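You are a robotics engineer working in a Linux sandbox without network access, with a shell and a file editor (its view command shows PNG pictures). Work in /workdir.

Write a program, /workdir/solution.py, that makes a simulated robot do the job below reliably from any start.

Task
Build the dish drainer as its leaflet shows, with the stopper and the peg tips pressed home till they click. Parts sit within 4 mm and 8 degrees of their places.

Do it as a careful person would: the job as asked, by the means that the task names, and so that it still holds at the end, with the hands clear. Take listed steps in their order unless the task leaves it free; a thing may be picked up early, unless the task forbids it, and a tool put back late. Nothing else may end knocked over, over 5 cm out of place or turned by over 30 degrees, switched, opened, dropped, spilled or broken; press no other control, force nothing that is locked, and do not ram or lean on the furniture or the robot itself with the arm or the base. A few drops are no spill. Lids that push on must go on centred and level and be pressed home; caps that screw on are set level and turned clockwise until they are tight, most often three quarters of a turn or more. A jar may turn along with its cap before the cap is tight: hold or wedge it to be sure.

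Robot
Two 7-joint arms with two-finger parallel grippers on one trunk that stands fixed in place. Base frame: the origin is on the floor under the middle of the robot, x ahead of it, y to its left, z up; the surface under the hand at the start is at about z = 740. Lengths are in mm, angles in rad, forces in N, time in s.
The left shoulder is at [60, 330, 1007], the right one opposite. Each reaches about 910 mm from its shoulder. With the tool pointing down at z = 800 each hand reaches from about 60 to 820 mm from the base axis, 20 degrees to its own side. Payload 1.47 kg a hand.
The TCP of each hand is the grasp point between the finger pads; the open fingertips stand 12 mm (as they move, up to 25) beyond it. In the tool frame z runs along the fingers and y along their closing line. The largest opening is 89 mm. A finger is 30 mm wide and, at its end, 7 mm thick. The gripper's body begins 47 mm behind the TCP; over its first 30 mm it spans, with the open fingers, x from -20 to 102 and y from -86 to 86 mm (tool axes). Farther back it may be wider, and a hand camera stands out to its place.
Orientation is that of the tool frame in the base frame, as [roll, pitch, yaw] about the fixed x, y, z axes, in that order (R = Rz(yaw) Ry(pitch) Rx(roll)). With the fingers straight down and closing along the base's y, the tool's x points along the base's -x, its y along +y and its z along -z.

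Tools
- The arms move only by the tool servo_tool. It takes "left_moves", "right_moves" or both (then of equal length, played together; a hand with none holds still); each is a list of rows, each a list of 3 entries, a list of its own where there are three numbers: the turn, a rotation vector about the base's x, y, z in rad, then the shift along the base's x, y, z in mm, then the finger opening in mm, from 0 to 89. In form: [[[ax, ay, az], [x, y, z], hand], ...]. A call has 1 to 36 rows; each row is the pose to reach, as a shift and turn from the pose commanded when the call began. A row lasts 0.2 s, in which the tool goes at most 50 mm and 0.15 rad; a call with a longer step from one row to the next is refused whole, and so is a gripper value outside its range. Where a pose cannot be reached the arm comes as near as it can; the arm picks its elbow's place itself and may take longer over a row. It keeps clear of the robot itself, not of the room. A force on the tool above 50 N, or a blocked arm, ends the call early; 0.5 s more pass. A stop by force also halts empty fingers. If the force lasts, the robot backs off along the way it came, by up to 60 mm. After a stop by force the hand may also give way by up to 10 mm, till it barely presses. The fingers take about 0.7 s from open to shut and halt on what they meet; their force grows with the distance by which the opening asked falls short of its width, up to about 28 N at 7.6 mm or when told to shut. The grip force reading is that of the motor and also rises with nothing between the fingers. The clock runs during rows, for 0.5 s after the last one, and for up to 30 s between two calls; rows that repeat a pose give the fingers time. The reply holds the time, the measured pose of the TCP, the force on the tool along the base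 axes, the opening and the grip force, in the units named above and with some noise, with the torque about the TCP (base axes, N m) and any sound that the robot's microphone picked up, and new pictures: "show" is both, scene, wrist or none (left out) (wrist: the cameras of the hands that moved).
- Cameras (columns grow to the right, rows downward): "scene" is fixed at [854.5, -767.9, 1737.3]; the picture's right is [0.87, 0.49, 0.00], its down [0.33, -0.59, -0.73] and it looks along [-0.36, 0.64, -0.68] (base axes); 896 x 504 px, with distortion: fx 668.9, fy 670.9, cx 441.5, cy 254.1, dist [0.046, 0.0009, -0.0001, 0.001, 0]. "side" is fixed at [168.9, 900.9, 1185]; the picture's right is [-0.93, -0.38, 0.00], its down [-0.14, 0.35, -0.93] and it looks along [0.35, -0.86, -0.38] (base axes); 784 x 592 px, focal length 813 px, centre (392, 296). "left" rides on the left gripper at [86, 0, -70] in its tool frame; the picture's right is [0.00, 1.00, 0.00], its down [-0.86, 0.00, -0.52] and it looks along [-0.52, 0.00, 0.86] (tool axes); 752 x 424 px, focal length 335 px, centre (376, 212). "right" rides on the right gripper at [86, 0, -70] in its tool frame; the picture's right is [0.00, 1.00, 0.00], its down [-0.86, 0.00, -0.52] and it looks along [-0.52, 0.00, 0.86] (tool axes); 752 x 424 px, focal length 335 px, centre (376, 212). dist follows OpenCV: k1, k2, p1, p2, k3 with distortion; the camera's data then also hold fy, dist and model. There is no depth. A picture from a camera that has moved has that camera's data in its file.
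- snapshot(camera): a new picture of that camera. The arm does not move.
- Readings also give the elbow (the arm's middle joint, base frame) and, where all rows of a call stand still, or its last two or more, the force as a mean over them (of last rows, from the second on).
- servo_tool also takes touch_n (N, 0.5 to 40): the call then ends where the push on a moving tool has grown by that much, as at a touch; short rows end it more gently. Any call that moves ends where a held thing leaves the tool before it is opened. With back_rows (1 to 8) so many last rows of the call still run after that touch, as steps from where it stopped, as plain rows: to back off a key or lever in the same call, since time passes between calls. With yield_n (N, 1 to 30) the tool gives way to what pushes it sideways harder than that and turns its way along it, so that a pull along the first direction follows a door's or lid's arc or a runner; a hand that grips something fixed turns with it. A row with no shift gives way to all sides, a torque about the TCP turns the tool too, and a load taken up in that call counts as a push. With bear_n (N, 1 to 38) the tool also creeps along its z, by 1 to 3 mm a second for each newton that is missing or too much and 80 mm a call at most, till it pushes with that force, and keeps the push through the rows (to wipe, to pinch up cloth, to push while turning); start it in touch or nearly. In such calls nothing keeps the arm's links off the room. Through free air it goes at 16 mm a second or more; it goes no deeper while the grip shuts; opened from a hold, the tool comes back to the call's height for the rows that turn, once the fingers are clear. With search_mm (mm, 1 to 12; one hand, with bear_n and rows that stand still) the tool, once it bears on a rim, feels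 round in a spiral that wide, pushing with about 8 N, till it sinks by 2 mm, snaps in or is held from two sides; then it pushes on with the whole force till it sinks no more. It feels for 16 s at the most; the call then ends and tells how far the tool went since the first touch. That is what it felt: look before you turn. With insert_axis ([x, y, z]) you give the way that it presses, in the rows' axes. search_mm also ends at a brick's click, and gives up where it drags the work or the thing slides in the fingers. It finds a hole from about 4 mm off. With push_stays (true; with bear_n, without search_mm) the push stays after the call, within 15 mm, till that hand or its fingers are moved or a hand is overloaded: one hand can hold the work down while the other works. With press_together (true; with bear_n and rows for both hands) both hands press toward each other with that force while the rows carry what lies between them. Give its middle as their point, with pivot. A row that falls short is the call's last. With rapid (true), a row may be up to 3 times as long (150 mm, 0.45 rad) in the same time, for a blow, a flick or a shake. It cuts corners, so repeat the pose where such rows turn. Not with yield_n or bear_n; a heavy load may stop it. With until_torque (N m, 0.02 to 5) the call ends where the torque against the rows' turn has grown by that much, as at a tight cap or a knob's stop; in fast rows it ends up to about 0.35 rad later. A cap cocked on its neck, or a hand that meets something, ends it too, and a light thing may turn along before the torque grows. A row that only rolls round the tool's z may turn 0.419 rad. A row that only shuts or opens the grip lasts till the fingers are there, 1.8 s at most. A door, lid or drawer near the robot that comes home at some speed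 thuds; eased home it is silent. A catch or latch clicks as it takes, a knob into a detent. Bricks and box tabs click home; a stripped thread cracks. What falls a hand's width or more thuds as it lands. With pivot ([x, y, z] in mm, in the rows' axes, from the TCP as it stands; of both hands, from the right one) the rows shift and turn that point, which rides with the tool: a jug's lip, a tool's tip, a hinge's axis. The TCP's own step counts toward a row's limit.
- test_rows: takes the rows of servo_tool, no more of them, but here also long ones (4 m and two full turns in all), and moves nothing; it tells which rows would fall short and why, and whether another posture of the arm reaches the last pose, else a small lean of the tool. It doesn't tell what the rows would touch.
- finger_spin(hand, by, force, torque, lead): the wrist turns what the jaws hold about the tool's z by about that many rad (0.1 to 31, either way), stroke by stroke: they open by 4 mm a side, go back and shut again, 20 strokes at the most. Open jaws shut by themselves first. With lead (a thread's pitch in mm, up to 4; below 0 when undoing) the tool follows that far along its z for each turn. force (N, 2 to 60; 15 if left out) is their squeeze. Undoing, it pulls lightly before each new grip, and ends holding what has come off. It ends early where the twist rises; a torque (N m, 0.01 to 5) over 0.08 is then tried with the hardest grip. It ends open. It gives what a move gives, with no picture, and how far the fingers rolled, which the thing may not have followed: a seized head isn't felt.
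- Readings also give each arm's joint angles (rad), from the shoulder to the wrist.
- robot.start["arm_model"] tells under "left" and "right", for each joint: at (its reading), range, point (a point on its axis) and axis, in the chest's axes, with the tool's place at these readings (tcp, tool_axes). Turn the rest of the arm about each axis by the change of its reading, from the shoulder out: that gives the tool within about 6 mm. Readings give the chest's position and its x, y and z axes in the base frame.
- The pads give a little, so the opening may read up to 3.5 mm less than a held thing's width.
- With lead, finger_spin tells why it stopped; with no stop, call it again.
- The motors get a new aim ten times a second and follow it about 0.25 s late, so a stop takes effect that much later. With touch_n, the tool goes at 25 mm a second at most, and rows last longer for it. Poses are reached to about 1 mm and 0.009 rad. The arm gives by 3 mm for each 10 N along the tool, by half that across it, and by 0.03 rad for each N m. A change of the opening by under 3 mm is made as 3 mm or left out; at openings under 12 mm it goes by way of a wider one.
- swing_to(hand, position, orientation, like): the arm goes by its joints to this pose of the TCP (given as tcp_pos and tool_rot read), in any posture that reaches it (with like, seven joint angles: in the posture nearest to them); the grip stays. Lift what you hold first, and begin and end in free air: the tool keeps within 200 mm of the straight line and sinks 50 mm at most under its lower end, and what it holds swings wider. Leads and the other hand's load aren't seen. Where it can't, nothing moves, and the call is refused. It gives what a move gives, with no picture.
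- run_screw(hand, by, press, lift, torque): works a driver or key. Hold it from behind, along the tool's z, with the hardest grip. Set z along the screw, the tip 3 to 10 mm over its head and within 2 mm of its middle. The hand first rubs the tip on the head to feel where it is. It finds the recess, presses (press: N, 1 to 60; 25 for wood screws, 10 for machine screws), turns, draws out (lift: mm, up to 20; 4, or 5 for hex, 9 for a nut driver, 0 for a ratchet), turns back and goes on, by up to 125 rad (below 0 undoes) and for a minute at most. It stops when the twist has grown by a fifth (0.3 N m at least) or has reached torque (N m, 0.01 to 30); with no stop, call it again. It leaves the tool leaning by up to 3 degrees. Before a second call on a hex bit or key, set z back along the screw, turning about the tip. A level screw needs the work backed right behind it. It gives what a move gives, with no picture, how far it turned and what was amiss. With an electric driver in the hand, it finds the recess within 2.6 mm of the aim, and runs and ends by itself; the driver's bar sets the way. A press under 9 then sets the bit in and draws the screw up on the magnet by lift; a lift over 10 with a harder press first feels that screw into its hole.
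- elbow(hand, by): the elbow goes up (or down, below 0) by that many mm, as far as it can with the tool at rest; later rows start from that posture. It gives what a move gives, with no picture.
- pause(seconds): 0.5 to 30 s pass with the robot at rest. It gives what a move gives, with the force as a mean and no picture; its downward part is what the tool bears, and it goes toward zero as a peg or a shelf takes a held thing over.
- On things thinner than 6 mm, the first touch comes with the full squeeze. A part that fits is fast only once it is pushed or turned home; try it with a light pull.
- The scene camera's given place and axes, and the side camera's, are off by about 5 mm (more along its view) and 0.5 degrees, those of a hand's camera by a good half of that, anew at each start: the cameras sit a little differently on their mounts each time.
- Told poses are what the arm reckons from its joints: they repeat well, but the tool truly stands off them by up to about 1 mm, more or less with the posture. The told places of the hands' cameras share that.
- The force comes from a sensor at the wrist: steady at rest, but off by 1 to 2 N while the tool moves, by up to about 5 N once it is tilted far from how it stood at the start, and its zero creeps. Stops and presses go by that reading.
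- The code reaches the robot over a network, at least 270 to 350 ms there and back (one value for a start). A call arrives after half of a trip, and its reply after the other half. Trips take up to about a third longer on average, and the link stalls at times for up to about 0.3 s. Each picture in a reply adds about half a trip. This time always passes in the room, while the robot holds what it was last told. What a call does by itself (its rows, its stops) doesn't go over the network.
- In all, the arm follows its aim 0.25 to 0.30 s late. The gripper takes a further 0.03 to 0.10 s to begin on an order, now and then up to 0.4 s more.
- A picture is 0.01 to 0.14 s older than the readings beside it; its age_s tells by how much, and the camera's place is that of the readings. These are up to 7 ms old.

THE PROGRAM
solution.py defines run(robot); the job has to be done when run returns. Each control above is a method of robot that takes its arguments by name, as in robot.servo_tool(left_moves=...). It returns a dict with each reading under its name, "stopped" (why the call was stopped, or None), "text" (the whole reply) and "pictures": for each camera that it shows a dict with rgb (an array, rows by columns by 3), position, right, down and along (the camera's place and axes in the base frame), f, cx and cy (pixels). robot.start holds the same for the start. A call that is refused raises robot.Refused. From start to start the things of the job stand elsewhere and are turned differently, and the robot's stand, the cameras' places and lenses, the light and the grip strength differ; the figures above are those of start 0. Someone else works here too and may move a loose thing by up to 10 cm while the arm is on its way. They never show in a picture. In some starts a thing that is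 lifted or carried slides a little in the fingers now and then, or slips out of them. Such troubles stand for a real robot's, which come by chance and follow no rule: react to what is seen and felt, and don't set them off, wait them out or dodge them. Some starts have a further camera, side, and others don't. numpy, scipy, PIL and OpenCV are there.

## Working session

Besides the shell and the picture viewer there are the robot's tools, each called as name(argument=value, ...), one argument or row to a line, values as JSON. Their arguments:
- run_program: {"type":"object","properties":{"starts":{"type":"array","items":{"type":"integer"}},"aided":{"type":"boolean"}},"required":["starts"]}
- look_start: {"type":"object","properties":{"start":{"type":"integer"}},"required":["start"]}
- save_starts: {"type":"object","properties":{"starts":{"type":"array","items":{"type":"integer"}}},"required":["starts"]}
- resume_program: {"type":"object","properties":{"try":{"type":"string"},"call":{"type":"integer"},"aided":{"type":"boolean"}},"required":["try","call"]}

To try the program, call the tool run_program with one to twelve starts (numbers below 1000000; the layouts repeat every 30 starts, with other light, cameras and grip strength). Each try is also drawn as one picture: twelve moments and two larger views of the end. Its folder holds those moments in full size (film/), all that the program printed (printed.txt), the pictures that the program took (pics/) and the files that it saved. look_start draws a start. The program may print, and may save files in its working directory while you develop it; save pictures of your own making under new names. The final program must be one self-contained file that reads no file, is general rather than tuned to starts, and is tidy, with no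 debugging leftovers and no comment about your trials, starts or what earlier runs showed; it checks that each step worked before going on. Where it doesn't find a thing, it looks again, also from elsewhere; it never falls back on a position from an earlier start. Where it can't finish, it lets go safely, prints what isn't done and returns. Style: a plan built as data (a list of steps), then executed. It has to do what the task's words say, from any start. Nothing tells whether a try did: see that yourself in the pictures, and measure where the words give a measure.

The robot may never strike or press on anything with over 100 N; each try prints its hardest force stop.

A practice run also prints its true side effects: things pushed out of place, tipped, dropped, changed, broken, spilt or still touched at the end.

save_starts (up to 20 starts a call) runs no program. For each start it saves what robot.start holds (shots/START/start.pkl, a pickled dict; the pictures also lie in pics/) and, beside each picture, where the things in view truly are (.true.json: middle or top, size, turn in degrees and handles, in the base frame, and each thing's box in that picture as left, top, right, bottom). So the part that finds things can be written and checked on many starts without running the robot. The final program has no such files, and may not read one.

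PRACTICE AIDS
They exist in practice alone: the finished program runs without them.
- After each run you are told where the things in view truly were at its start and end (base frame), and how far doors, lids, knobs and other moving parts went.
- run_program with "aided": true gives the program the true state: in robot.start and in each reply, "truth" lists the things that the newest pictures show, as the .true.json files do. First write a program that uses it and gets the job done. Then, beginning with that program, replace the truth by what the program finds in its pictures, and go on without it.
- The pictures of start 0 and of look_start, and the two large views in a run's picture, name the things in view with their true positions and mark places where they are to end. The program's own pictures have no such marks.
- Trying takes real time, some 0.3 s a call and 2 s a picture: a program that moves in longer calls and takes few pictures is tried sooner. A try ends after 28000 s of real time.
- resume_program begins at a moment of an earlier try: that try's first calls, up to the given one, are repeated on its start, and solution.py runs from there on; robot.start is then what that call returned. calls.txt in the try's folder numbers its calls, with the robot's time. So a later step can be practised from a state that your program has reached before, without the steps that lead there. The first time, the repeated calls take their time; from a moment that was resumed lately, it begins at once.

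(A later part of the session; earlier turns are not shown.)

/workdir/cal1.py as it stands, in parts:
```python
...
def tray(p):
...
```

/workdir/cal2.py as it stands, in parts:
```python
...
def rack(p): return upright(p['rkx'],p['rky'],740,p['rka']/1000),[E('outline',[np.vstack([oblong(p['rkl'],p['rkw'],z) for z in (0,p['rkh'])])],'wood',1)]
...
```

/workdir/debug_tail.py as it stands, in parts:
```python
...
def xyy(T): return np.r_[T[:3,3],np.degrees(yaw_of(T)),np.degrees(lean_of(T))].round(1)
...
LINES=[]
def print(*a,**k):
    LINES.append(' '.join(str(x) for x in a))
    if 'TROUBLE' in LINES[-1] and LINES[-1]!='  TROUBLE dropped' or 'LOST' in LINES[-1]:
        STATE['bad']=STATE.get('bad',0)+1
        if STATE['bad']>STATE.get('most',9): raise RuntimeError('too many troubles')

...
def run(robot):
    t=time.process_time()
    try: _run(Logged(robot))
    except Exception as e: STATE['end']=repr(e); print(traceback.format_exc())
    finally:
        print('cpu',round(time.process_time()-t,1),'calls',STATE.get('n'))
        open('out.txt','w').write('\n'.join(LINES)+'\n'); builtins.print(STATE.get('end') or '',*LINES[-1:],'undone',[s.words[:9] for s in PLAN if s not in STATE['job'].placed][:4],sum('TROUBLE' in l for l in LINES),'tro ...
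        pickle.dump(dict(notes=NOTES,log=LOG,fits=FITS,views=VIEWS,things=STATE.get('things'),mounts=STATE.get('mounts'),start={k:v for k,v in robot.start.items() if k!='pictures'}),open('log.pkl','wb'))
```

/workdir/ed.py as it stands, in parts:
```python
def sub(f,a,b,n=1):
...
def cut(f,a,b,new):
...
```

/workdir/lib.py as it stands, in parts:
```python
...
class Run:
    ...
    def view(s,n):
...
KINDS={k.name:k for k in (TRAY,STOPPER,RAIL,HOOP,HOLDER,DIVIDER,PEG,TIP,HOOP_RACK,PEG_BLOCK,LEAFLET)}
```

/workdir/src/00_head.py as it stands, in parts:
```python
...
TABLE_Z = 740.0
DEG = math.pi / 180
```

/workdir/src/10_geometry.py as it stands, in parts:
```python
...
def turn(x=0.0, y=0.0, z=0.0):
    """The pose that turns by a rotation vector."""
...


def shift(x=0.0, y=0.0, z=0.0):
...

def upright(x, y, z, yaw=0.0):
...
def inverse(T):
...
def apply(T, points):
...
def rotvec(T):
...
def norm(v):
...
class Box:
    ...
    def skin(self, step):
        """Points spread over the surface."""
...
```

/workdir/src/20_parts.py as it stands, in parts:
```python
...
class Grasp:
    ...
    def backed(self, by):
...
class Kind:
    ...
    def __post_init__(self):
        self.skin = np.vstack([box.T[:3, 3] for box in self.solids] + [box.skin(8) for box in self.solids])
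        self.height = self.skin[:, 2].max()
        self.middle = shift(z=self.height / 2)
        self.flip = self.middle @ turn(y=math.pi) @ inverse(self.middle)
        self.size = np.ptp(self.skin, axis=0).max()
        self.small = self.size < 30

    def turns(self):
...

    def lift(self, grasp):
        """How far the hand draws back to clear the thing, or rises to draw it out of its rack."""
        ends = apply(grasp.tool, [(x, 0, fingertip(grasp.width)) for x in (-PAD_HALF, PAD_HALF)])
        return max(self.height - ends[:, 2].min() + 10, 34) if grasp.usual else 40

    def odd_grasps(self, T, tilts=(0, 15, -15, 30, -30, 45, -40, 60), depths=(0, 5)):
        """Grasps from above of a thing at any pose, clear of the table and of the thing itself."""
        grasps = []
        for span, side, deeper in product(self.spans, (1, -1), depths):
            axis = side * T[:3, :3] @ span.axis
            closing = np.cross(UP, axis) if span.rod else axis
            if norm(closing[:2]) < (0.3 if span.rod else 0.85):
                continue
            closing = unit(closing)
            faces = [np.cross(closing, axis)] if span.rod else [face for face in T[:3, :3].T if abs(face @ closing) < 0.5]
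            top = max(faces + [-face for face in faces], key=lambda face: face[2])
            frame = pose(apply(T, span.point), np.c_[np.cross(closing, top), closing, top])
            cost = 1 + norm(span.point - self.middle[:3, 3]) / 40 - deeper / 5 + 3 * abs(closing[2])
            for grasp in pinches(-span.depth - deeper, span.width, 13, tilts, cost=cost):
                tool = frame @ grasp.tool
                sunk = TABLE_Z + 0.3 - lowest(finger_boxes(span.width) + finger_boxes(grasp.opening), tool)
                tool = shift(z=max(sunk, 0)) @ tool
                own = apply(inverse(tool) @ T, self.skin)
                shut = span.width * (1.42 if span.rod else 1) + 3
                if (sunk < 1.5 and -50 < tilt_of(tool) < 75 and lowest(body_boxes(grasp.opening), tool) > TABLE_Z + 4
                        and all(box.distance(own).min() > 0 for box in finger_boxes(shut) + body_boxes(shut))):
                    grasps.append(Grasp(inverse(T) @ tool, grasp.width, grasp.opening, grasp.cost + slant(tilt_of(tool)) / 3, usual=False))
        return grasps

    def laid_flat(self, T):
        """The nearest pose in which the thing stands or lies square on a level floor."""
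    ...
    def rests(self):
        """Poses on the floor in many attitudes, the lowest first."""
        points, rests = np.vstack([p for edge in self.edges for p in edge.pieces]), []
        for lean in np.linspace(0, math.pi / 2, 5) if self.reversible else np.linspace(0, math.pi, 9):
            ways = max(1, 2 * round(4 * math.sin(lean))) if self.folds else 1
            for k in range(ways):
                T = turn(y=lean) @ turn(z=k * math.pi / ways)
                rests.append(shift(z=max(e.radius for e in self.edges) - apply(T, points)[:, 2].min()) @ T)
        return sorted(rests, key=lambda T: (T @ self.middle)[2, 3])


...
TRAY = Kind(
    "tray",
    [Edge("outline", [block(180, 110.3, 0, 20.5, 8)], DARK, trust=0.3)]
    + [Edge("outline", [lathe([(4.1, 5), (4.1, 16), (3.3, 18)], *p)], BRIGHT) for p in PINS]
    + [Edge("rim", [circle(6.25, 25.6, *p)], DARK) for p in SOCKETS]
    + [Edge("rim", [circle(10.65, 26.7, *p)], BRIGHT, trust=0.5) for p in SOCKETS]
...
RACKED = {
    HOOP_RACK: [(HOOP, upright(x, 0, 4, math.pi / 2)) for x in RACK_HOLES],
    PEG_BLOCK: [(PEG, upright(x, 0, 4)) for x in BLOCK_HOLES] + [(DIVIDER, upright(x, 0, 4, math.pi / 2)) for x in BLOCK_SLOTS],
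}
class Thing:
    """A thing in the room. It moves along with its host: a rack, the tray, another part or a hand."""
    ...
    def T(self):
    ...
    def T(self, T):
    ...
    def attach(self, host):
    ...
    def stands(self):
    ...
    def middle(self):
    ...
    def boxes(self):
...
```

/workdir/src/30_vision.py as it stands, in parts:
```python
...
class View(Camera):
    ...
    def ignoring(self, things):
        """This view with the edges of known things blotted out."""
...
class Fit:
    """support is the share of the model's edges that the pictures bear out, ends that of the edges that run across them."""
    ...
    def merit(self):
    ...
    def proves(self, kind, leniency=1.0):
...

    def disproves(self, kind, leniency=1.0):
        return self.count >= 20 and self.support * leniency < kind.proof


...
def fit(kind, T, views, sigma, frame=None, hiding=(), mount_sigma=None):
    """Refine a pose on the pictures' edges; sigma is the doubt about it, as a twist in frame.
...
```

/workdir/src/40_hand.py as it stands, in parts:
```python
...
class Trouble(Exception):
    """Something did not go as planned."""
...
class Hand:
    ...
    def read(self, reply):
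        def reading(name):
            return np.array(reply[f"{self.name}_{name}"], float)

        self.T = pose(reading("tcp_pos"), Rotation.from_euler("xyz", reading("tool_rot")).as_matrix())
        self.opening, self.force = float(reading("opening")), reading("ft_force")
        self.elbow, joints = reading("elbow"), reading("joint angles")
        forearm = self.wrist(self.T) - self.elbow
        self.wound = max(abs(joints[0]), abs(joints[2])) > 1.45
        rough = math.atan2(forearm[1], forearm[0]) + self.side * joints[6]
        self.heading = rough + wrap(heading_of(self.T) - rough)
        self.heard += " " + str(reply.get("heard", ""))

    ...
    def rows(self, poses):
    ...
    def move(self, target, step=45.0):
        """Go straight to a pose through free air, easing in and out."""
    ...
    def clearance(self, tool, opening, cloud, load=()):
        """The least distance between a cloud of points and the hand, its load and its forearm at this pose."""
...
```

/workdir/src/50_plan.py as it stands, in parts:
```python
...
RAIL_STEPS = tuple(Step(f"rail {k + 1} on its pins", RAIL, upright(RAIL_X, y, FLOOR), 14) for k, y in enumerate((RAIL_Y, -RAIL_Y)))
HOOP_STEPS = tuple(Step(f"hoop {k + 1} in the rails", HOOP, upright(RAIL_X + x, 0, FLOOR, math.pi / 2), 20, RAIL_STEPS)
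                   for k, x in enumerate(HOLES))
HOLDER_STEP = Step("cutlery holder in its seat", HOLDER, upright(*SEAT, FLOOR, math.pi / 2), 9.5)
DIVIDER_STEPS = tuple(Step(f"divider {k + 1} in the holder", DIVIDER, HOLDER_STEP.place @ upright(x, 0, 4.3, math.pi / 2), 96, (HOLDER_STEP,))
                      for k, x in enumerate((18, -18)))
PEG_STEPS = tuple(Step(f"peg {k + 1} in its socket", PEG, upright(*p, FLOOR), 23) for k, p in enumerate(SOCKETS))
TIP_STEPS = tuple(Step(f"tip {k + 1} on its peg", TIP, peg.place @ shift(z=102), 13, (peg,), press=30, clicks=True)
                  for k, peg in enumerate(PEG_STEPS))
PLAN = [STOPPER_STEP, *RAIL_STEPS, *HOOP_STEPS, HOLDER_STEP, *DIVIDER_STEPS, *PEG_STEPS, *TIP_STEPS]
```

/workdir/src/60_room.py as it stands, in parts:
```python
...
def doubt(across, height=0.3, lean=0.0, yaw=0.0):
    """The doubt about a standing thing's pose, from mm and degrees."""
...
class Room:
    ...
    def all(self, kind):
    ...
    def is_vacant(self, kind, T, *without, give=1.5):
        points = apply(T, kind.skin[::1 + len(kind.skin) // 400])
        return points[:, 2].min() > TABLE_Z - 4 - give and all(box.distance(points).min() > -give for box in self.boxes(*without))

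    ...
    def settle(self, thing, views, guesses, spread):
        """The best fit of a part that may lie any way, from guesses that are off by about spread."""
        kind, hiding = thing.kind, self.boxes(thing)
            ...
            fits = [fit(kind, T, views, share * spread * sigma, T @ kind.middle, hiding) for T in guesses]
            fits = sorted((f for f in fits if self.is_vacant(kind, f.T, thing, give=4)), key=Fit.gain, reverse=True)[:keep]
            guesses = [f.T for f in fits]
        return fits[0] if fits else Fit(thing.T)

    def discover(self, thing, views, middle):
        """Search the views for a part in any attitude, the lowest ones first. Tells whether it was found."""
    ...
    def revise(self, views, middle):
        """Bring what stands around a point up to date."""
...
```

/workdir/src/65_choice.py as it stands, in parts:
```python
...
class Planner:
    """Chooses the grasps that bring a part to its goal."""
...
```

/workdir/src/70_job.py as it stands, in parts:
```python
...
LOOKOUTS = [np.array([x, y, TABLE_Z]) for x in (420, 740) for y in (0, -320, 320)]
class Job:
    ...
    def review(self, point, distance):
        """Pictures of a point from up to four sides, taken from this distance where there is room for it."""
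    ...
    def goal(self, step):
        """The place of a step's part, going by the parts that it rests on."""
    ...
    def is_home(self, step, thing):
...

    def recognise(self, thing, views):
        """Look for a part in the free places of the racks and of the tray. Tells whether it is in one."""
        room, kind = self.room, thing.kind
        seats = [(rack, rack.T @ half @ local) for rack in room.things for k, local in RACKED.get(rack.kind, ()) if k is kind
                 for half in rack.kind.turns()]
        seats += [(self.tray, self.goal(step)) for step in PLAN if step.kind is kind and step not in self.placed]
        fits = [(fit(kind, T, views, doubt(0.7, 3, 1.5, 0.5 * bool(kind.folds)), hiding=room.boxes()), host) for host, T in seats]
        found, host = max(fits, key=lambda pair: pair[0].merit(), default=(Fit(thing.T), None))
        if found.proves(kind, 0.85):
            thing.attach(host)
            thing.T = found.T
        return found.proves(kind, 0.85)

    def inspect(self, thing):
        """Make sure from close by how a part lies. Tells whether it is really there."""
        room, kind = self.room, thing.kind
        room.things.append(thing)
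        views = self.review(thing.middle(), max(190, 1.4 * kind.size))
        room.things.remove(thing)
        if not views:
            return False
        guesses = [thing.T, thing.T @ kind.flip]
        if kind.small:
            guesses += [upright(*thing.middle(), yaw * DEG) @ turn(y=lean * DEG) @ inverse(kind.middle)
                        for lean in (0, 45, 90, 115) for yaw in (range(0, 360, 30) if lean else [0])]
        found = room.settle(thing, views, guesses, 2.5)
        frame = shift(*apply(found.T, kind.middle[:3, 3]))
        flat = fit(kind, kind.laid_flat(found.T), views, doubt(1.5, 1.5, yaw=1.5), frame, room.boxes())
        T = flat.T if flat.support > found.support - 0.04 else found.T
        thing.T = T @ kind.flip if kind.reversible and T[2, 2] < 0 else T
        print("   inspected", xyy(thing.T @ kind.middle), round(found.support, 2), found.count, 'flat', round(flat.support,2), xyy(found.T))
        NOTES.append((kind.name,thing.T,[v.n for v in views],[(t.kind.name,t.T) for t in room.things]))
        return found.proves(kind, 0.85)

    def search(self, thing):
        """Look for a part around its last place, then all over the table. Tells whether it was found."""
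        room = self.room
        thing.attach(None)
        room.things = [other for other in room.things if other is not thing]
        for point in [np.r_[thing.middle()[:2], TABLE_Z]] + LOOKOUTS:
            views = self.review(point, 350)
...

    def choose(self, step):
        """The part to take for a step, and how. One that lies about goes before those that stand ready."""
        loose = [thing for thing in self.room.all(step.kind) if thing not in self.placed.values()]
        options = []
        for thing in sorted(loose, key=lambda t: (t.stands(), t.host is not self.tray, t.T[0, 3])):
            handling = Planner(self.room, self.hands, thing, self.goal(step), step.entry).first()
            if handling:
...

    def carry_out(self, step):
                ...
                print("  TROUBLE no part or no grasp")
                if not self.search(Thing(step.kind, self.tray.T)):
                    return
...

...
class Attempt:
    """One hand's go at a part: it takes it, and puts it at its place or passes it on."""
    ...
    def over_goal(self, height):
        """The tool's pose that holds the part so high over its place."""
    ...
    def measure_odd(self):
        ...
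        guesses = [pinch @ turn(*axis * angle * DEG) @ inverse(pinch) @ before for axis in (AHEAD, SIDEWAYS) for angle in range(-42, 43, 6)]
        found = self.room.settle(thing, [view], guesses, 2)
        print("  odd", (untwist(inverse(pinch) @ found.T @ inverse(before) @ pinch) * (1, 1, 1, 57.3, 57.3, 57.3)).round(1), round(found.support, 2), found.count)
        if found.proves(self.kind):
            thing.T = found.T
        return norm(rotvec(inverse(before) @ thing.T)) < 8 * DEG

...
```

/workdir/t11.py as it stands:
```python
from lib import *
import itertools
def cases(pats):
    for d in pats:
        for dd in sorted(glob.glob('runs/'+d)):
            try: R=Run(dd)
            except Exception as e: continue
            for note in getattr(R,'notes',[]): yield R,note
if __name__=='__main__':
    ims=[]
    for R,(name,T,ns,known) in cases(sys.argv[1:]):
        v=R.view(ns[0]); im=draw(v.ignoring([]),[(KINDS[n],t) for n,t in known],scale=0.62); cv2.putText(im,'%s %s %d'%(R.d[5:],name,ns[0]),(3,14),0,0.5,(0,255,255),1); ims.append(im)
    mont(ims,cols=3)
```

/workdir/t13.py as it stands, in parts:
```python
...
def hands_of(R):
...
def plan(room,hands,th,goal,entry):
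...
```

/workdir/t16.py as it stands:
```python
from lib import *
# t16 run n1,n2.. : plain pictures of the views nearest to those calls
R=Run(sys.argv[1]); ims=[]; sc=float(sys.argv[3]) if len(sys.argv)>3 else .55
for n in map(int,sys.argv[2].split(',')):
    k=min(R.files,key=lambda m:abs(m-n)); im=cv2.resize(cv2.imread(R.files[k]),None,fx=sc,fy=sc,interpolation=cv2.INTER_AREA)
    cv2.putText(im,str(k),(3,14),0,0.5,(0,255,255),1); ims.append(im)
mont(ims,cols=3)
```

```bash
cd /workdir && cat > e.py <<'EOF'
from ed import *
# table test on the true edges
sub('20_parts.py','''        self.height = self.skin[:, 2].max()
''','''        self.corners = np.vstack([piece for edge in self.edges for piece in edge.pieces])
        self.height = self.skin[:, 2].max()
''')
sub('20_parts.py','''    def lift(self, grasp):''','''    def bottom(self, T):
        return apply(T, self.corners)[:, 2].min() - max(edge.radius for edge in self.edges)

    def lift(self, grasp):''')
sub('20_parts.py','''        points, rests = np.vstack([p for edge in self.edges for p in edge.pieces]), []
''','''        rests = []
''')
sub('20_parts.py','''shift(z=max(e.radius for e in self.edges) - apply(T, points)[:, 2].min()) @ T''','''shift(z=-self.bottom(T)) @ T''')
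sub('20_parts.py','''(0.3 if span.rod else 0.85)''','''(0.3 if span.rod else 0.69)''')
sub('60_room.py','''        return points[:, 2].min() > TABLE_Z - 4 - give and all(''','''        return kind.bottom(T) > TABLE_Z - 1 - give and all(''')
sub('60_room.py','''thing, give=4)), key''','''thing, give=1 + spread)), key''')
sub('40_hand.py','''max(abs(joints[0]), abs(joints[2])) > 1.45''','''max(abs(joints[0]), abs(joints[2]), abs(joints[4])) > 1.45 or joints[5] < 0''')
cut('70_job.py','    def recognise(','    def choose(','''    def recognise(self, thing, views):
        """Look for a part in the free places of the racks and of the tray. Tells whether it is in one."""
        room, kind = self.room, thing.kind
        seats = [(rack, rack.T @ half @ local) for rack in room.things for k, local in RACKED.get(rack.kind, ()) if k is kind
                 for half in rack.kind.turns()]
        seats += [(self.tray, self.goal(step)) for step in PLAN if step.kind is kind and step not in self.placed]
        fits = [(fit(kind, T, views, doubt(0.7, 3, 1.5, 0.5 * bool(kind.folds)), hiding=room.boxes()), host) for host, T in seats
                if all(norm(other.T[:3, 3] - T[:3, 3]) > 10 for other in room.all(kind))]
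        found, host = max(fits, key=lambda pair: pair[0].merit(), default=(Fit(thing.T), None))
        if found.is_sure():
            thing.attach(host)
            thing.T = found.T
        return found.is_sure()

    def inspect(self, thing):
        """Look from close by how a part lies, and give the fit."""
        room, kind = self.room, thing.kind
        room.things.append(thing)
        views = self.review(thing.middle(), max(190, 1.4 * kind.size))
        room.things.remove(thing)
        if not views:
            return Fit(thing.T)
        guesses = [thing.T, thing.T @ kind.flip]
        if kind.small:
            guesses += [upright(*thing.middle(), yaw * DEG) @ turn(y=lean * DEG) @ inverse(kind.middle)
                        for lean in (0, 45, 90, 115) for yaw in (range(0, 360, 30) if lean else [0])]
        found = room.settle(thing, views, guesses, 2.5)
        frame = shift(*apply(found.T, kind.middle[:3, 3]))
        flat = fit(kind, kind.laid_flat(found.T), views, doubt(1.5, 1.5, yaw=1.5), frame, room.boxes())
        print("   inspected", xyy(found.T @ kind.middle), round(found.support, 2), found.count, 'flat', round(flat.support,2))
        if found.count and flat.support > found.support - 0.04:
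            found = flat
        NOTES.append((kind.name,found.T,[v.n for v in views],[(t.kind.name,t.T) for t in room.things]))
        return replace(found, T=found.T @ kind.flip) if kind.reversible and found.T[2, 2] < 0 else found

    def search(self, thing):
        """Look for a part around its last place, then all over the table. Tells whether it was found."""
        room, best = self.room, Fit(thing.T)
        thing.attach(None)
        room.things = [other for other in room.things if other is not thing]
        for point in [np.r_[thing.middle()[:2], TABLE_Z]] + LOOKOUTS:
            views = self.review(point, 350)
            if not views:
                continue
            room.revise(views, point)
            views = [view.ignoring(room.things) for view in views]
            NOTES.append((thing.kind.name,thing.T,[v.n for v in views],[(t.kind.name,t.T) for t in room.things]))
            if self.recognise(thing, views):
                break
            if room.discover(thing, views, point):
                best = max(best, self.inspect(thing), key=Fit.merit)
                thing.T = best.T
                if best.is_sure():
                    break
        else:
            thing.T = best.T
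            if not best.proves(thing.kind, 0.85):
                print("  LOST", thing.kind.name)
                return False
        room.things.append(thing)
        print("  FOUND", thing.kind.name, xyy(thing.T @ thing.kind.middle), thing.host and thing.host.kind.name)
        for step in PLAN:
            if step.kind is thing.kind and step not in self.placed and self.is_home(step, thing):
                self.placed[step] = thing
        return True

''')
sub('30_vision.py','''    def disproves(''','''    def is_sure(self):
        return self.count >= 20 and self.support >= 0.58

    def disproves(''')
sub('70_job.py','''        found = self.room.settle(thing, [view], guesses, 2)
''','''        fits = [fit(self.kind, T, [view], doubt(1.5, 1.5, 2, 2), pinch, self.room.boxes(thing)) for T in guesses]
        found = max(fits, key=lambda f: f.merit() - norm(rotvec(inverse(before) @ f.T)) / 7)
''')
sub('70_job.py','''        if found.proves(self.kind):
            thing.T = found.T
        return norm''','''        if found.is_sure():
            thing.T = found.T
        return norm''')
sub('70_job.py','''        loose = [thing for thing in self.room.all(step.kind) if thing not in self.placed.values()]
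        options = []
        for thing in sorted(loose, key=lambda t: (t.stands(), t.host is not self.tray, t.T[0, 3])):
''','''        options = []
        for thing in self.loose(step.kind):
''')
sub('70_job.py','''    def choose(self, step):''','''    def loose(self, kind):
        things = [thing for thing in self.room.all(kind) if thing not in self.placed.values()]
        return sorted(things, key=lambda t: (t.stands(), t.host is not self.tray, t.T[0, 3]))

    def choose(self, step):''')
sub('70_job.py','''                if not self.search(Thing(step.kind, self.tray.T)):''','''                if not self.search(next(iter(self.loose(step.kind)), Thing(step.kind, self.tray.T))):''')
EOF
python3 e.py; cat > exp5.py <<'EOF'
# drop parts on purpose
RND=np.random.default_rng(int(abs(hash(time.time()))%1e6))
_put=Attempt.put; DROPPED=[]
R_,H_,D_,P_,T_=RAIL_STEPS,HOOP_STEPS,DIVIDER_STEPS,PEG_STEPS,TIP_STEPS
SETS=[([*R_,*H_],[R_[1],H_[1],H_[4]]),
      ([HOLDER_STEP,*D_,*P_],[D_[0],D_[1],P_[1]]),
      ([*R_,*H_],[R_[0],H_[0],H_[5]])]
_sv2=Job.survey
def _survey2(self):
    _sv2(self); k=PICK(self); PLAN[:]=SETS[k][0]; STATE['drops']=SETS[k][1]
Job.survey=_survey2
def _dput(self):
    job=self.job
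    if DROPPED.count(self.step)>=STATE['drops'].count(self.step): return _put(self)
    DROPPED.append(self.step); hand=self.hand
    way=job.way(hand,self.over_goal(self.step.entry+25))
    poses=sum(hand.poses(way,15),[]); k=int(RND.integers(0,max(1,len(poses)-4)))
    here=hand.aim; done=0
    for w,leg in zip(way,hand.poses(way,15)):
        if done+len(leg)>k: break
        hand.move(w); done+=len(leg)
    hand.move(poses[k]); rows=hand.rows((poses[k+1:]+poses[-1:]*4)[:4])
    for r in rows: r[2]=min(89.,self.grasp.width+25)
    hand.asked=rows[-1][2]
    hand.read(job.robot.servo_tool(**{hand.name+'_moves':rows})); hand.aim=hand.T
    print('  INJECT drop',k,len(poses)); raise Trouble('dropped')
Attempt.put=_dput
PICK=lambda job:int(job.tray.T[0,3]/50+job.tray.T[1,3]/50+.5)%3
STATE['most']=3
EOF
python3 - <<'EOF'
s=open('/workdir/debug_tail.py').read()
s=s.replace("""        if STATE['bad']>STATE.get('most',9): raise RuntimeError('too many troubles')""","""        if STATE['bad']>STATE.get('most',9): STATE['most']=999; raise RuntimeError('too many troubles')""")
s=s.replace("STATE['end']=repr(e); print(traceback.format_exc())","STATE['end']=repr(e); LINES.append(traceback.format_exc() if 'too many' not in repr(e) else '')")
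open('/workdir/debug_tail.py','w').write(s)
EOF
cat > ev.sh <<'EOF'
#!/bin/bash
# events of tries, terse
for d in /workdir/runs/$1; do echo "== ${d##*/}"; grep -v '^ *File\|^ *~\|^ *\^\|^    [a-z]\| fit \|probe\|touch at\|gripped\|found \|mount\|pressed\|tier\|rests\|audit\|usual\|heard: snap\|^$' $d/out.txt | sed 's/  */ /g; s/ \(on\|in\) \(its\|the\) .*//; s/would fall short: row [0-9, ]*(row [0-9]*://; s/(1 is at the shoulder); short.*//; s/TROUBLE dropped//' | cut -c1-${2:-100} | tr '\n' '|' | cut -c1-${3:-3500}; echo; done
EOF
chmod +x ev.sh; ./build.sh dbg exp5.py
```

```text
1949 solution.py
```

run_program(
  starts=[17,3,22,14],
)

```text
start 17: the program ran to its end; ended at 1710 s after 715 calls; force stops 0; side effects: none; picture: runs/024_start17/film.png
truly, at the start (base frame, mm): bamboo rail middle [350.0, 217.0, 750.0], turned -76.0 degrees; bamboo rail middle [400.0, -33.0, 750.0], turned -81.0 degrees; plate hoop middle [429.0, 353.0, 794.0], turned -2.0 degrees; plate hoop middle [465.0, 352.0, 794.0], turned -2.0 degrees; plate hoop middle [501.0, 351.0, 794.0], turned -2.0 degrees; plate hoop middle [537.0, 350.0, 794.0], turned -2.0 degrees; plate hoop middle [573.0, 349.0, 794.0], turned -2.0 degrees; plate hoop middle [609.0, 348.0, 794.0], turned -2.0 degrees; glass peg middle [555.0, -303.0, 801.0], turned 93.0 degrees; glass peg middle [510.0, -306.0, 801.0], turned 93.0 degrees; glass peg middle [465.0, -308.0, 801.0], turned 93.0 degrees; cream cutlery holder middle [761.0, -225.0, 790.0], turned 3.0 degrees; divider middle [599.0, -301.0, 800.0], turned -87.0 degrees; divider middle [643.0, -299.0, 800.0], turned -87.0 degrees; peg tip middle [334.0, 35.0, 750.0], turned -6.0 degrees; peg tip middle [405.0, -188.0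, 750.0], turned -163.0 degrees
truly, at the end (base frame, mm): bamboo rail middle [602.0, 132.0, 755.0], turned -90.0 degrees; bamboo rail middle [502.0, 133.0, 755.0], turned -90.0 degrees; plate hoop middle [552.0, 202.0, 795.0], turned -90.0 degrees; plate hoop middle [609.0, 594.0, 763.0], turned 115.0 degrees; plate hoop middle [552.0, 174.0, 795.0], turned -90.0 degrees; plate hoop middle [552.0, 145.0, 795.0], turned -90.0 degrees; plate hoop middle [552.0, 118.0, 795.0], turned -90.0 degrees; plate hoop middle [551.0, 89.0, 795.0], turned -90.0 degrees; glass peg middle [555.0, -303.0, 801.0], turned 93.0 degrees; glass peg middle [510.0, -306.0, 801.0], turned 93.0 degrees; glass peg middle [465.0, -308.0, 801.0], turned 93.0 degrees; cream cutlery holder middle [761.0, -225.0, 790.0], turned 3.0 degrees; divider middle [599.0, -301.0, 800.0], turned -87.0 degrees; divider middle [643.0, -299.0, 800.0], turned -87.0 degrees; peg tip middle [334.0, 35.0, 750.0], turned -6.0 degrees; peg tip middle [405.0, -188.0, 750.0], turned -163.0 degrees
RuntimeError('too many troubles') cpu 1427.5 calls 715 undone ['hoop 6 in'] 6 troubles

start 3: the program ran to its end; ended at 782 s after 347 calls; force stops 0; side effects: none; picture: runs/024_start3/film.png
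truly, at the start (base frame, mm): bamboo rail middle [358.0, 226.0, 750.0], turned -86.0 degrees; bamboo rail middle [301.0, -114.0, 750.0], turned -96.0 degrees; plate hoop middle [417.0, 323.0, 794.0], turned -1.0 degrees; plate hoop middle [453.0, 323.0, 794.0], turned -1.0 degrees; plate hoop middle [489.0, 322.0, 794.0], turned -1.0 degrees; plate hoop middle [525.0, 322.0, 794.0], turned -1.0 degrees; plate hoop middle [561.0, 321.0, 794.0], turned -1.0 degrees; plate hoop middle [597.0, 321.0, 794.0], turned -1.0 degrees; glass peg middle [428.0, -337.0, 801.0], turned 93.0 degrees; glass peg middle [383.0, -339.0, 801.0], turned 93.0 degrees; glass peg middle [338.0, -341.0, 801.0], turned 93.0 degrees; cream cutlery holder middle [600.0, -214.0, 790.0], turned -86.0 degrees; divider middle [472.0, -335.0, 800.0], turned -87.0 degrees; divider middle [517.0, -333.0, 800.0], turned -87.0 degrees; peg tip middle [321.0, 62.0, 750.0], turned 133.0 degrees; peg tip middle [375.0, -434.0, 750.0], turned -83.0 degrees
truly, at the end (base frame, mm): bamboo rail middle [358.0, 226.0, 750.0], turned -86.0 degrees; bamboo rail middle [301.0, -114.0, 750.0], turned -96.0 degrees; plate hoop middle [417.0, 323.0, 794.0], turned -1.0 degrees; plate hoop middle [453.0, 323.0, 794.0], turned -1.0 degrees; plate hoop middle [489.0, 322.0, 794.0], turned -1.0 degrees; plate hoop middle [525.0, 322.0, 794.0], turned -1.0 degrees; plate hoop middle [561.0, 321.0, 794.0], turned -1.0 degrees; plate hoop middle [597.0, 321.0, 794.0], turned -1.0 degrees; glass peg middle [428.0, -337.0, 801.0], turned 93.0 degrees; glass peg middle [383.0, -339.0, 801.0], turned 93.0 degrees; glass peg middle [338.0, -341.0, 801.0], turned 93.0 degrees; cream cutlery holder middle [545.0, -126.0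, 795.0], turned -90.0 degrees; divider middle [453.0, -51.0, 760.0], turned 42.0 degrees; divider middle [563.0, -127.0, 805.0], turned -90.0 degrees; peg tip middle [321.0, 62.0, 750.0], turned 133.0 degrees; peg tip middle [375.0, -434.0, 750.0], turned -83.0 degrees
RuntimeError('too many troubles') cpu 76.5 calls 347 undone ['divider 2', 'peg 1 in ', 'peg 2 in ', 'peg 3 in '] 5 troubles

start 22: the program ran to its end; ended at 2036 s after 830 calls; force stops 0; side effects: dry hoop0 on the floor; picture: runs/024_start22/film.png
truly, at the start (base frame, mm): bamboo rail middle [389.0, 219.0, 750.0], turned -94.0 degrees; bamboo rail middle [453.0, 14.0, 750.0], turned -94.0 degrees; plate hoop middle [463.0, 381.0, 794.0], turned -2.0 degrees; plate hoop middle [499.0, 380.0, 794.0], turned -2.0 degrees; plate hoop middle [535.0, 379.0, 794.0], turned -2.0 degrees; plate hoop middle [571.0, 377.0, 794.0], turned -2.0 degrees; plate hoop middle [607.0, 376.0, 794.0], turned -2.0 degrees; plate hoop middle [643.0, 375.0, 794.0], turned -2.0 degrees; glass peg middle [602.0, -225.0, 801.0], turned 90.0 degrees; glass peg middle [557.0, -225.0, 801.0], turned 90.0 degrees; glass peg middle [512.0, -225.0, 801.0], turned 90.0 degrees; cream cutlery holder middle [587.0, -141.0, 790.0], turned -93.0 degrees; divider middle [646.0, -225.0, 800.0], turned -90.0 degrees; divider middle [691.0, -225.0, 800.0], turned -90.0 degrees; peg tip middle [398.0, -117.0, 750.0], turned -130.0 degrees; peg tip middle [586.0, -286.0, 750.0], turned -84.0 degrees
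truly, at the end (base frame, mm): bamboo rail middle [552.0, 182.0, 755.0], turned -90.0 degrees; bamboo rail middle [652.0, 182.0, 755.0], turned -90.0 degrees; plate hoop middle [-224.0, 376.0, 3.0], turned 51.0 degrees; plate hoop middle [601.0, 254.0, 795.0], turned -90.0 degrees; plate hoop middle [601.0, 225.0, 795.0], turned -90.0 degrees; plate hoop middle [602.0, 196.0, 795.0], turned -90.0 degrees; plate hoop middle [601.0, 166.0, 795.0], turned -90.0 degrees; plate hoop middle [602.0, 137.0, 795.0], turned -90.0 degrees; glass peg middle [602.0, -225.0, 801.0], turned 90.0 degrees; glass peg middle [557.0, -225.0, 801.0], turned 90.0 degrees; glass peg middle [512.0, -225.0, 801.0], turned 90.0 degrees; cream cutlery holder middle [587.0, -141.0, 790.0], turned -93.0 degrees; divider middle [646.0, -225.0, 800.0], turned -90.0 degrees; divider middle [691.0, -225.0, 800.0], turned -90.0 degrees; peg tip middle [398.0, -117.0, 750.0], turned -130.0 degrees; peg tip middle [391.0, -167.0, 750.0], turned -33.0 degrees
RuntimeError('too many troubles') cpu 2546.4 calls 830 undone ['hoop 6 in'] 4 troubles

start 14: the program ran to its end; ended at 2116 s after 811 calls; force stops 0; side effects: none; picture: runs/024_start14/film.png
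truly, at the start (base frame, mm): bamboo rail middle [258.0, 177.0, 750.0], turned -100.0 degrees; bamboo rail middle [261.0, -70.0, 750.0], turned -115.0 degrees; plate hoop middle [372.0, 276.0, 794.0], turned 5.0 degrees; plate hoop middle [408.0, 279.0, 794.0], turned 5.0 degrees; plate hoop middle [444.0, 282.0, 794.0], turned 5.0 degrees; plate hoop middle [480.0, 285.0, 794.0], turned 5.0 degrees; plate hoop middle [516.0, 288.0, 794.0], turned 5.0 degrees; plate hoop middle [552.0, 291.0, 794.0], turned 5.0 degrees; glass peg middle [406.0, -346.0, 801.0], turned 81.0 degrees; glass peg middle [361.0, -339.0, 801.0], turned 81.0 degrees; glass peg middle [317.0, -332.0, 801.0], turned 81.0 degrees; cream cutlery holder middle [474.0, -238.0, 790.0], turned -103.0 degrees; divider middle [449.0, -352.0, 800.0], turned -99.0 degrees; divider middle [494.0, -359.0, 800.0], turned -99.0 degrees; peg tip middle [241.0, -279.0, 750.0], turned -138.0 degrees; peg tip middle [624.0, -191.0, 750.0], turned 58.0 degrees
truly, at the end (base frame, mm): bamboo rail middle [503.0, 83.0, 755.0], turned -90.0 degrees; bamboo rail middle [403.0, 82.0, 755.0], turned -90.0 degrees; plate hoop middle [454.0, 152.0, 795.0], turned 90.0 degrees; plate hoop middle [435.0, 254.0, 755.0], turned 1.0 degrees; plate hoop middle [452.0, 128.0, 795.0], turned -90.0 degrees; plate hoop middle [452.0, 94.0, 795.0], turned -90.0 degrees; plate hoop middle [453.0, 66.0, 795.0], turned 90.0 degrees; plate hoop middle [553.0, 143.0, 775.0], turned 180.0 degrees; glass peg middle [406.0, -346.0, 801.0], turned 81.0 degrees; glass peg middle [361.0, -339.0, 801.0], turned 81.0 degrees; glass peg middle [317.0, -332.0, 801.0], turned 81.0 degrees; cream cutlery holder middle [474.0, -238.0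, 790.0], turned -103.0 degrees; divider middle [449.0, -352.0, 800.0], turned -99.0 degrees; divider middle [494.0, -359.0, 800.0], turned -99.0 degrees; peg tip middle [241.0, -279.0, 750.0], turned -138.0 degrees; peg tip middle [624.0, -191.0, 750.0], turned 58.0 degrees
RuntimeError('too many troubles') cpu 2696.3 calls 811 undone ['hoop 5 in', 'hoop 6 in'] 6 troubles
```

```bash
cd /workdir && ./ev.sh '024*'
```

```text
== 024_start14
rail 1|rail 2| INJECT drop 13 22| | inspected [365.4 29.3 763.2 -95.4 139.9] 0.91 928 flat 0.41| FOUND rail [365.4 29.3 763.2 84.6 40.1] None|rail 2| pick right ODD [ -2.6 -0. 32. -0. 165. ] 12.7 83 | afresh 1 [-0.4 -0.4 1. -0.5 0.2 0. ] 0.76 0.64|hoop 1|hoop 2| INJECT drop 1 33| | inspected [429.5 248.8 788.8 94.5 22.5] 0.82 343 flat 0.17| FOUND hoop [429.5 248.8 788.8 94.5 22.5] None|hoop 2| pick left ODD [ 0. 6.6 113.2 180. 157.7] 7.7 -85 | TROUBLE the fingers did not close| inspected [571.2 243.4 825. -59.7 65.5] 0.28 972 flat 0.2| #323 TEST left hand  joint 6, 7 at its end | inspected [517.7 301.3 793.3 97.6 3.8] 0.0 0 flat 0.72| #394 TEST left hand  the arm is stretched; short by 59.0 mm and 0.0 rad; another posture of the arm| inspected [631.4 2.5 846.8 -60.4 129.8] 0.34 804 flat 0.52| inspected [631. 274.6 837.6 34.1 73.1] 0.39 826 flat 0.36| FOUND hoop [632.1 3.8 848.4 6.1 90. ] None|hoop 2| pick left ODD [ 67.5 0. 16. 110.7 90. ] 7.3 -91 pass| TROUBLE the hoop is not where it was| inspected [637.5 80.5 787.4 85.4 0.3] 0.0 0 flat 0.69| inspected [517.1 300.9 789.2 97.6 2.2] 0.0 0 flat 0.68| inspected [641.2 75.9 835.9 98.8 42.6] 0.0 0 flat 0.43| inspected [ 630.4 278.5 838.5 -146.9 107.1] 0.37 830 flat 0.33| LOST hoop|hoop 2|hoop 3|hoop 4|hoop 5| #761 heard: thud| INJECT drop 20 38| | inspected [433.6 253.3 755. 84.3 77. ]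 0.9 854 flat 0.51| FOUND hoop [433.6 253.3 755. 84.3 77. ] None|hoop 5| pick left ODD [ 5.7 26. 103. 150.6 101.2] 20.4 -96 | #811 STOP: stopped in row 4 (left hand): the held thing left the tool; the commanded pose is now th| TROUBLE the left hand was stopped|cpu 2696.3 calls 811|

== 024_start17
rail 1| #88 STOP: stopped in row 7 (left hand): the held thing left the tool; the commanded pose is now the| TROUBLE the left hand was stopped| inspected [516.6 151.2 763.8 -86.1 174.9] 0.93 945 flat 0.64| FOUND rail [516.6 151.2 763.8 93.9 5.1] None|rail 1| pick left ODD [ 0. 0. 29. -180. 180.] 4.5 -86 |rail 2| INJECT drop 1 19| | inspected [403.4 -32. 750. -91.9 2.1] 0.89 936 flat 0.87| FOUND rail [403.2 -31.9 750.1 -91.9 0. ] None|rail 2| TROUBLE the rail is not where it was| inspected [407.9 32.4 750.5 88.8 2.5] 0.87 949 flat 0.84| FOUND rail [407.6 32.4 750.5 88.8 0. ] None|rail 2|hoop 1|hoop 2| INJECT drop 9 40| | inspected [536.8 343.6 786.9 121.9 94.2] 0.0 0 flat 0.57| inspected [ 586.7 -427.3 752.2 125.9 100.7] 0.28 1080 flat 0.27| inspected [506.6 351.1 791. -83.1 114.2] 0.0 0 flat 0.54| inspected [778.7 106.6 830.4 -75.8 74.8] 0.0 0 flat 0.46| inspected [ 570.2 -427.7 751.2 -104.2 93.1] 0.0 0 flat 0.25| inspected [780.5 201.5 820.1 -84.6 85.3] 0.0 0 flat 0.39| LOST hoop|hoop 2| afresh 1 [-2.5 -0.1 -1.3 0. 5.1 -0. ] 0.76 0.82|hoop 3|hoop 4|hoop 5| #637 heard: thud| INJECT drop 16 43| | inspected [ 562.9 293.2 757.8 -125.6 85.6] 0.96 1049 flat 0.56| FOUND hoop [ 562.9 293.2 757.8 -125.6 85.6] None|hoop 5| pick left ODD [ 50. 26.7 43.7 90. 120. ] 14.1 -36 pass| odd [-0.7 0.1 0.7 0.5 0.2 -0.2] 0.93 198|hoop 6| TROUBLE no part or no grasp|cpu 1427.5 calls 715|

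== 024_start22
rail 1| INJECT drop 16 24| | inspected [586.7 187.5 764. 89.8 4.6] 0.95 994 flat 0.61| FOUND rail [586.7 187.5 764. 89.8 4.6] None|rail 1|rail 2| afresh 1 [ 0.4 0. 0.4 0. -4.9 0. ] 0.87 0.9|hoop 1| #200 heard: thud| INJECT drop 12 46| | #201 heard: thud, thud| inspected [495.3 380.1 796.7 -94.1 163.9] 0.39 326 flat 0.26| inspected [356. -56.8 783.4 -87.8 161.7] 0.0 0 flat 0.3| #296 TEST right hand  joint 6, 7 at its end | inspected [ 543.6 -479.9 797.9 88. 90.4] 0.24 992 flat 0.21| inspected [497.4 391.9 803.6 -91.9 169.9] 0.33 353 flat 0.24| inspected [822.3 109.1 832.5 71.2 159.1] 0.0 0 flat 0.36| inspected [ 856. -500.7 791.8 -42.1 137.9] 0.24 1069 flat 0.18| inspected [801.2 302. 810.5 -98.5 178.8] 0.39 696 flat 0.4| LOST hoop|hoop 1|hoop 2|hoop 3|hoop 4|hoop 5|hoop 6| TROUBLE no part or no grasp| inspected [754.2 104.6 792.9 88.1 152.9] 0.0 0 flat 0.09| inspected [356.1 -56.5 783.9 -87.6 161. ] 0.0 0 flat 0.3| #658 TEST right hand  joint 6, 7 at its end | inspected [ 543.9 -479.7 798.6 87.5 90.6] 0.23 994 flat 0.21| inspected [370.9 408.4 799. -27.6 99.3] 0.27 463 flat 0.14| inspected [829.5 28.8 806.6 5.8 28.7] 0.0 0 flat 0.22| inspected [ 865.6 -505.9 791. -29.9 163.8] 0.22 903 flat 0.17| inspected [798. 309.7 796.8 -97.4 169.5] 0.0 0 flat 0.44| LOST hoop|hoop 6| TROUBLE no part or no grasp|cpu 2546.4 calls 830|

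== 024_start3
cutlery holder|divider 1| #111 heard: thud| INJECT drop 44 49| | inspected [553. 35.5 746.5 38.3 89.9] 0.94 728 flat 0.94| FOUND divider [553. 35.5 746.5 38.3 90. ] None|divider 1| pick left ODD [ 0. 21.8 56. -0. 90. ] 8.8 -52 pass| #164 STOP: stopped in row 4 (left hand): the held thing left the tool; the commanded pose is now th| #164 heard: thud| TROUBLE the divider has left the fingers| inspected [452. -50.5 761.1 42.2 90.2] 0.83 643 flat 0.34| FOUND divider [ 452. -50.5 761.1 -137.8 89.8] None|divider 1| #220 STOP: stopped in row 17 (right hand): the held thing left the tool; the commanded pose is now | #220 heard: thud| TROUBLE the right hand was stopped| inspected [ 542.7 -228.4 741.2 -173.8 89.5] 0.87 607 flat 0.87| FOUND divider [ 542.7 -228.3 741. -173.7 90. ] None|divider 1| pick right ODD [-0. 22.2 56. -0. 90. ] 9.0 -84 pass| #269 STOP: stopped in row 13 (right hand): the held thing left the tool; the commanded pose is now | #269 heard: thud| TROUBLE the divider has left the fingers| inspected [ 644.3 -295. 742. 32.7 89.9] 0.87 701 flat 0.87| FOUND divider [ 644.3 -295. 742.1 32.7 90. ] None|divider 1| pick right ODD [ 0. 21.8 56. -180. 90. ] 8.1 -57 pass| odd [ 0.6 -0.3 0.3 0.1 0.4 -0. ] 0.91 219|divider 2| TROUBLE no part or no grasp|cpu 76.5 calls 347|
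```

```bash
cd /workdir && cat t13.py t14.py; python3 t14.py 024_start14: | cut -c1-120 | head -40
```

```text
from t11 import *
import lib
class Rb: pass
def hands_of(R):
    rb=Rb(); rb.start=dict(R.start); rb.start['pictures']={n:dict(right=(1,0,0),down=(0,1,0),along=(0,0,1),position=(0,0,0)) for n in('left','right')}
    L,Rr=Hand(rb,'left',1),Hand(rb,'right',-1); L.other,Rr.other=Rr,L; return L,Rr
def show(h): return '%s %s %s cost %.1f %s'%(h.hand.name,'usual' if h.grasp.usual else 'odd',xyy(h.pick@h.grasp.tool),h.cost,'pass' if h.place is None else 'put')
def plan(room,hands,th,goal,entry):
    t=time.time(); p=Planner(room,hands,th,goal,entry); h=p.first(); out=[]
    if h: out.append('tilt %d'%np.degrees(math.atan2((th.T@h.grasp.tool)[2,0],-(th.T@h.grasp.tool)[2,2])))
    k=0
    while h:
        out.append(show(h))
        if h.place is not None: break
        h=(p.passes(h.hand,h.grasp,80,k>0) or [None])[0]; k+=1
    return ' | '.join(out) or 'NONE', round(time.time()-t,1)
if __name__=='__main__':
  sel=[int(a) for a in sys.argv[1].split(',')] if sys.argv[1]!='-' else None
  for R,(name,T,ns,known) in cases(sys.argv[2:]):
    if sel and ns[0] not in sel: continue
    room=Room(); room.things=[Thing(KINDS[n],t) for n,t in known]; th=Thing(KINDS[name],T)
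    views=[R.view(n).ignoring(room.things) for n in ns]; t=time.time()
    ok=room.discover(th,views,T[:3,3]); room.things.append(th)
    print(R.d[5:],ns[0],name,ok,xyy(th.T@th.kind.middle),round(time.time()-t,1),'s',flush=True)
    tray=room.all(TRAY)[0]; step=next(s for s in PLAN if s.kind is th.kind and not any(norm(t.T[:3,3]-(tray.T@s.place)[:3,3])<8 for t in room.all(th.kind)))
    print('     ',*plan(room,hands_of(R),th,tray.T@step.place,step.entry),flush=True)
from t11 import *
# t14 run idx,... : draw notes (inspect ones)
ims=[]
for a in sys.argv[1:]:
    d,idx=a.split(':'); R=Run(d)
    if not idx: print(d,[(i,n[0],n[2][0],len(n[2])) for i,n in enumerate(R.notes)]); continue
    for i in idx.split(','):
        name,T,ns,known=R.notes[int(i)]; k=KINDS[name]; c=(T@k.middle)[:3,3]
        for n in ns:
            v=R.view(n); z=v.project(c)[1]
            im=draw(v,[(k,T)],c,min(5,z/335*260/max(k.size*1.4,60)),(290,260),hiding=[b for n_,t in known for b in Thing(KINDS[n_],t).boxes()]); cv2.putText(im,'%s %s %d'%(d[-2:],name,n),(3,14),0,0.5,(0,255,255),1); ims.append(im)
        ims+=[ims[-1]*0]*(4-len(ns))
if ims: mont(ims,cols=4)
024_start14 [(0, 'rail', 122, 4), (1, 'rail', 139, 4), (2, 'hoop', 240, 4), (3, 'hoop', 256, 4), (4, 'hoop', 286, 4), (5
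```

```bash
cd /workdir && for s in 14 17 3; do python3 t14.py 024_start$s: | sed "s/[',]//g"; done; python3 t16.py 024_start14 286,290,294,298,256,260 0.6
```

```text
024_start14 [(0 rail 122 4) (1 rail 139 4) (2 hoop 240 4) (3 hoop 256 4) (4 hoop 286 4) (5 hoop 302 4) (6 hoop 318 4) (7 hoop 342 4) (8 hoop 361 4) (9 hoop 377 4) (10 hoop 401 4) (11 hoop 417 4) (12 hoop 436 4) (13 hoop 455 4) (14 hoop 471 4) (15 hoop 499 4) (16 hoop 515 3) (17 hoop 527 4) (18 hoop 547 4) (19 hoop 566 4) (20 hoop 582 4) (21 hoop 598 4) (22 hoop 614 4) (23 hoop 633 4) (24 hoop 652 4) (25 hoop 668 4) (26 hoop 768 4) (27 hoop 784 4)]
024_start17 [(0 rail 95 4) (1 rail 111 4) (2 rail 166 4) (3 rail 185 4) (4 rail 217 4) (5 rail 237 4) (6 hoop 318 4) (7 hoop 334 4) (8 hoop 353 4) (9 hoop 369 4) (10 hoop 384 4) (11 hoop 403 4) (12 hoop 419 4) (13 hoop 438 4) (14 hoop 457 4) (15 hoop 476 4) (16 hoop 491 4) (17 hoop 510 4) (18 hoop 526 4) (19 hoop 644 4) (20 hoop 659 4)]
024_start3 [(0 divider 118 4) (1 divider 137 4) (2 divider 171 4) (3 divider 190 4) (4 divider 227 4) (5 divider 242 4) (6 divider 276 4) (7 divider 292 4)]
```

View /workdir/view/m.png

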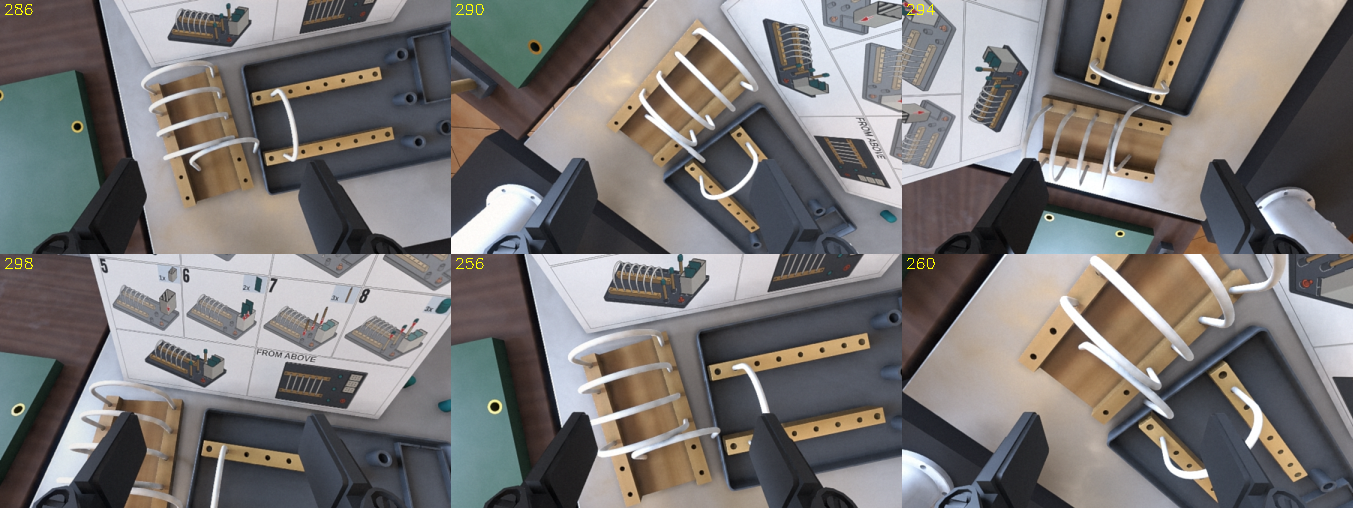

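```bash
cd /workdir && cat t11.py | head -30; cat > t17.py <<'EOF'
from t13 import *
# t17 run:i,j : plan for the noted pose
for a in sys.argv[1:]:
    d,idx=a.split(':'); R=Run(d)
    for i in idx.split(','):
        name,T,ns,known=R.notes[int(i)]; k=KINDS[name]
        if k.reversible and T[2,2]<0: T=T@k.flip
        room=Room(); room.things=[Thing(KINDS[n],t) for n,t in known]; th=Thing(k,T); room.things.append(th)
        tray=room.all(TRAY)[0]; step=next(s for s in PLAN if s.kind is k and not any(norm(t.T[:3,3]-(tray.T@s.place)[:3,3])<8 for t in room.all(k)))
        hands=hands_of(R); p=Planner(room,hands,th,tray.T@step.place,step.entry); gs=k.odd_grasps(T)
        gaps=[min(hands[0].clearance(T@g.backed(b),g.opening,p.cloud) for b in (0,20,40,60)) for g in gs]
        print(d,i,name,xyy(T@k.middle),len(gs),'grasps; gaps',np.sort(gaps)[::-1][:6].round(1),*plan(room,hands,th,tray.T@step.place,step.entry),flush=True)
EOF
python3 t17.py 024_start3:3 024_start14:3,27 024_start17:20; python3 t14.py 024_start3:3 024_start14:27 024_start17:20
```

```text
from lib import *
import itertools
def cases(pats):
    for d in pats:
        for dd in sorted(glob.glob('runs/'+d)):
            try: R=Run(dd)
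            except Exception as e: continue
            for note in getattr(R,'notes',[]): yield R,note
if __name__=='__main__':
    ims=[]
    for R,(name,T,ns,known) in cases(sys.argv[1:]):
        v=R.view(ns[0]); im=draw(v.ignoring([]),[(KINDS[n],t) for n,t in known],scale=0.62); cv2.putText(im,'%s %s %d'%(R.d[5:],name,ns[0]),(3,14),0,0.5,(0,255,255),1); ims.append(im)
    mont(ims,cols=3)
024_start3 3 divider [ 452.   -50.5  761.1 -137.8   89.8] 0 grasps; gaps [] NONE 0.0
024_start14 3 hoop [429.5 248.8 788.8  94.5  22.5] 100 grasps; gaps [15.3 11.3 10.2  8.9  8.1  7.7] tilt -2 | left odd [  0.    6.6 113.2 180.  157.7] cost 7.6 put 1.9
024_start14 27 hoop [433.6 253.3 755.   84.3  77. ] 208 grasps; gaps [6.8 6.8 6.6 6.6 5.5 4.7] tilt 27 | left odd [  5.7  26.  103.  150.6 101.2] cost 20.5 put 10.2
024_start17 20 hoop [ 562.9  293.2  757.8 -125.6   85.6] 228 grasps; gaps [4.8 4.8 4.3 4.3 3.8 3.7] tilt 25 | left odd [ 50.   26.7  43.7  90.  120. ] cost 14.1 pass | right usual [-33.4   0.   96.7 180.  165. ] cost 7.6 put 3.5
```

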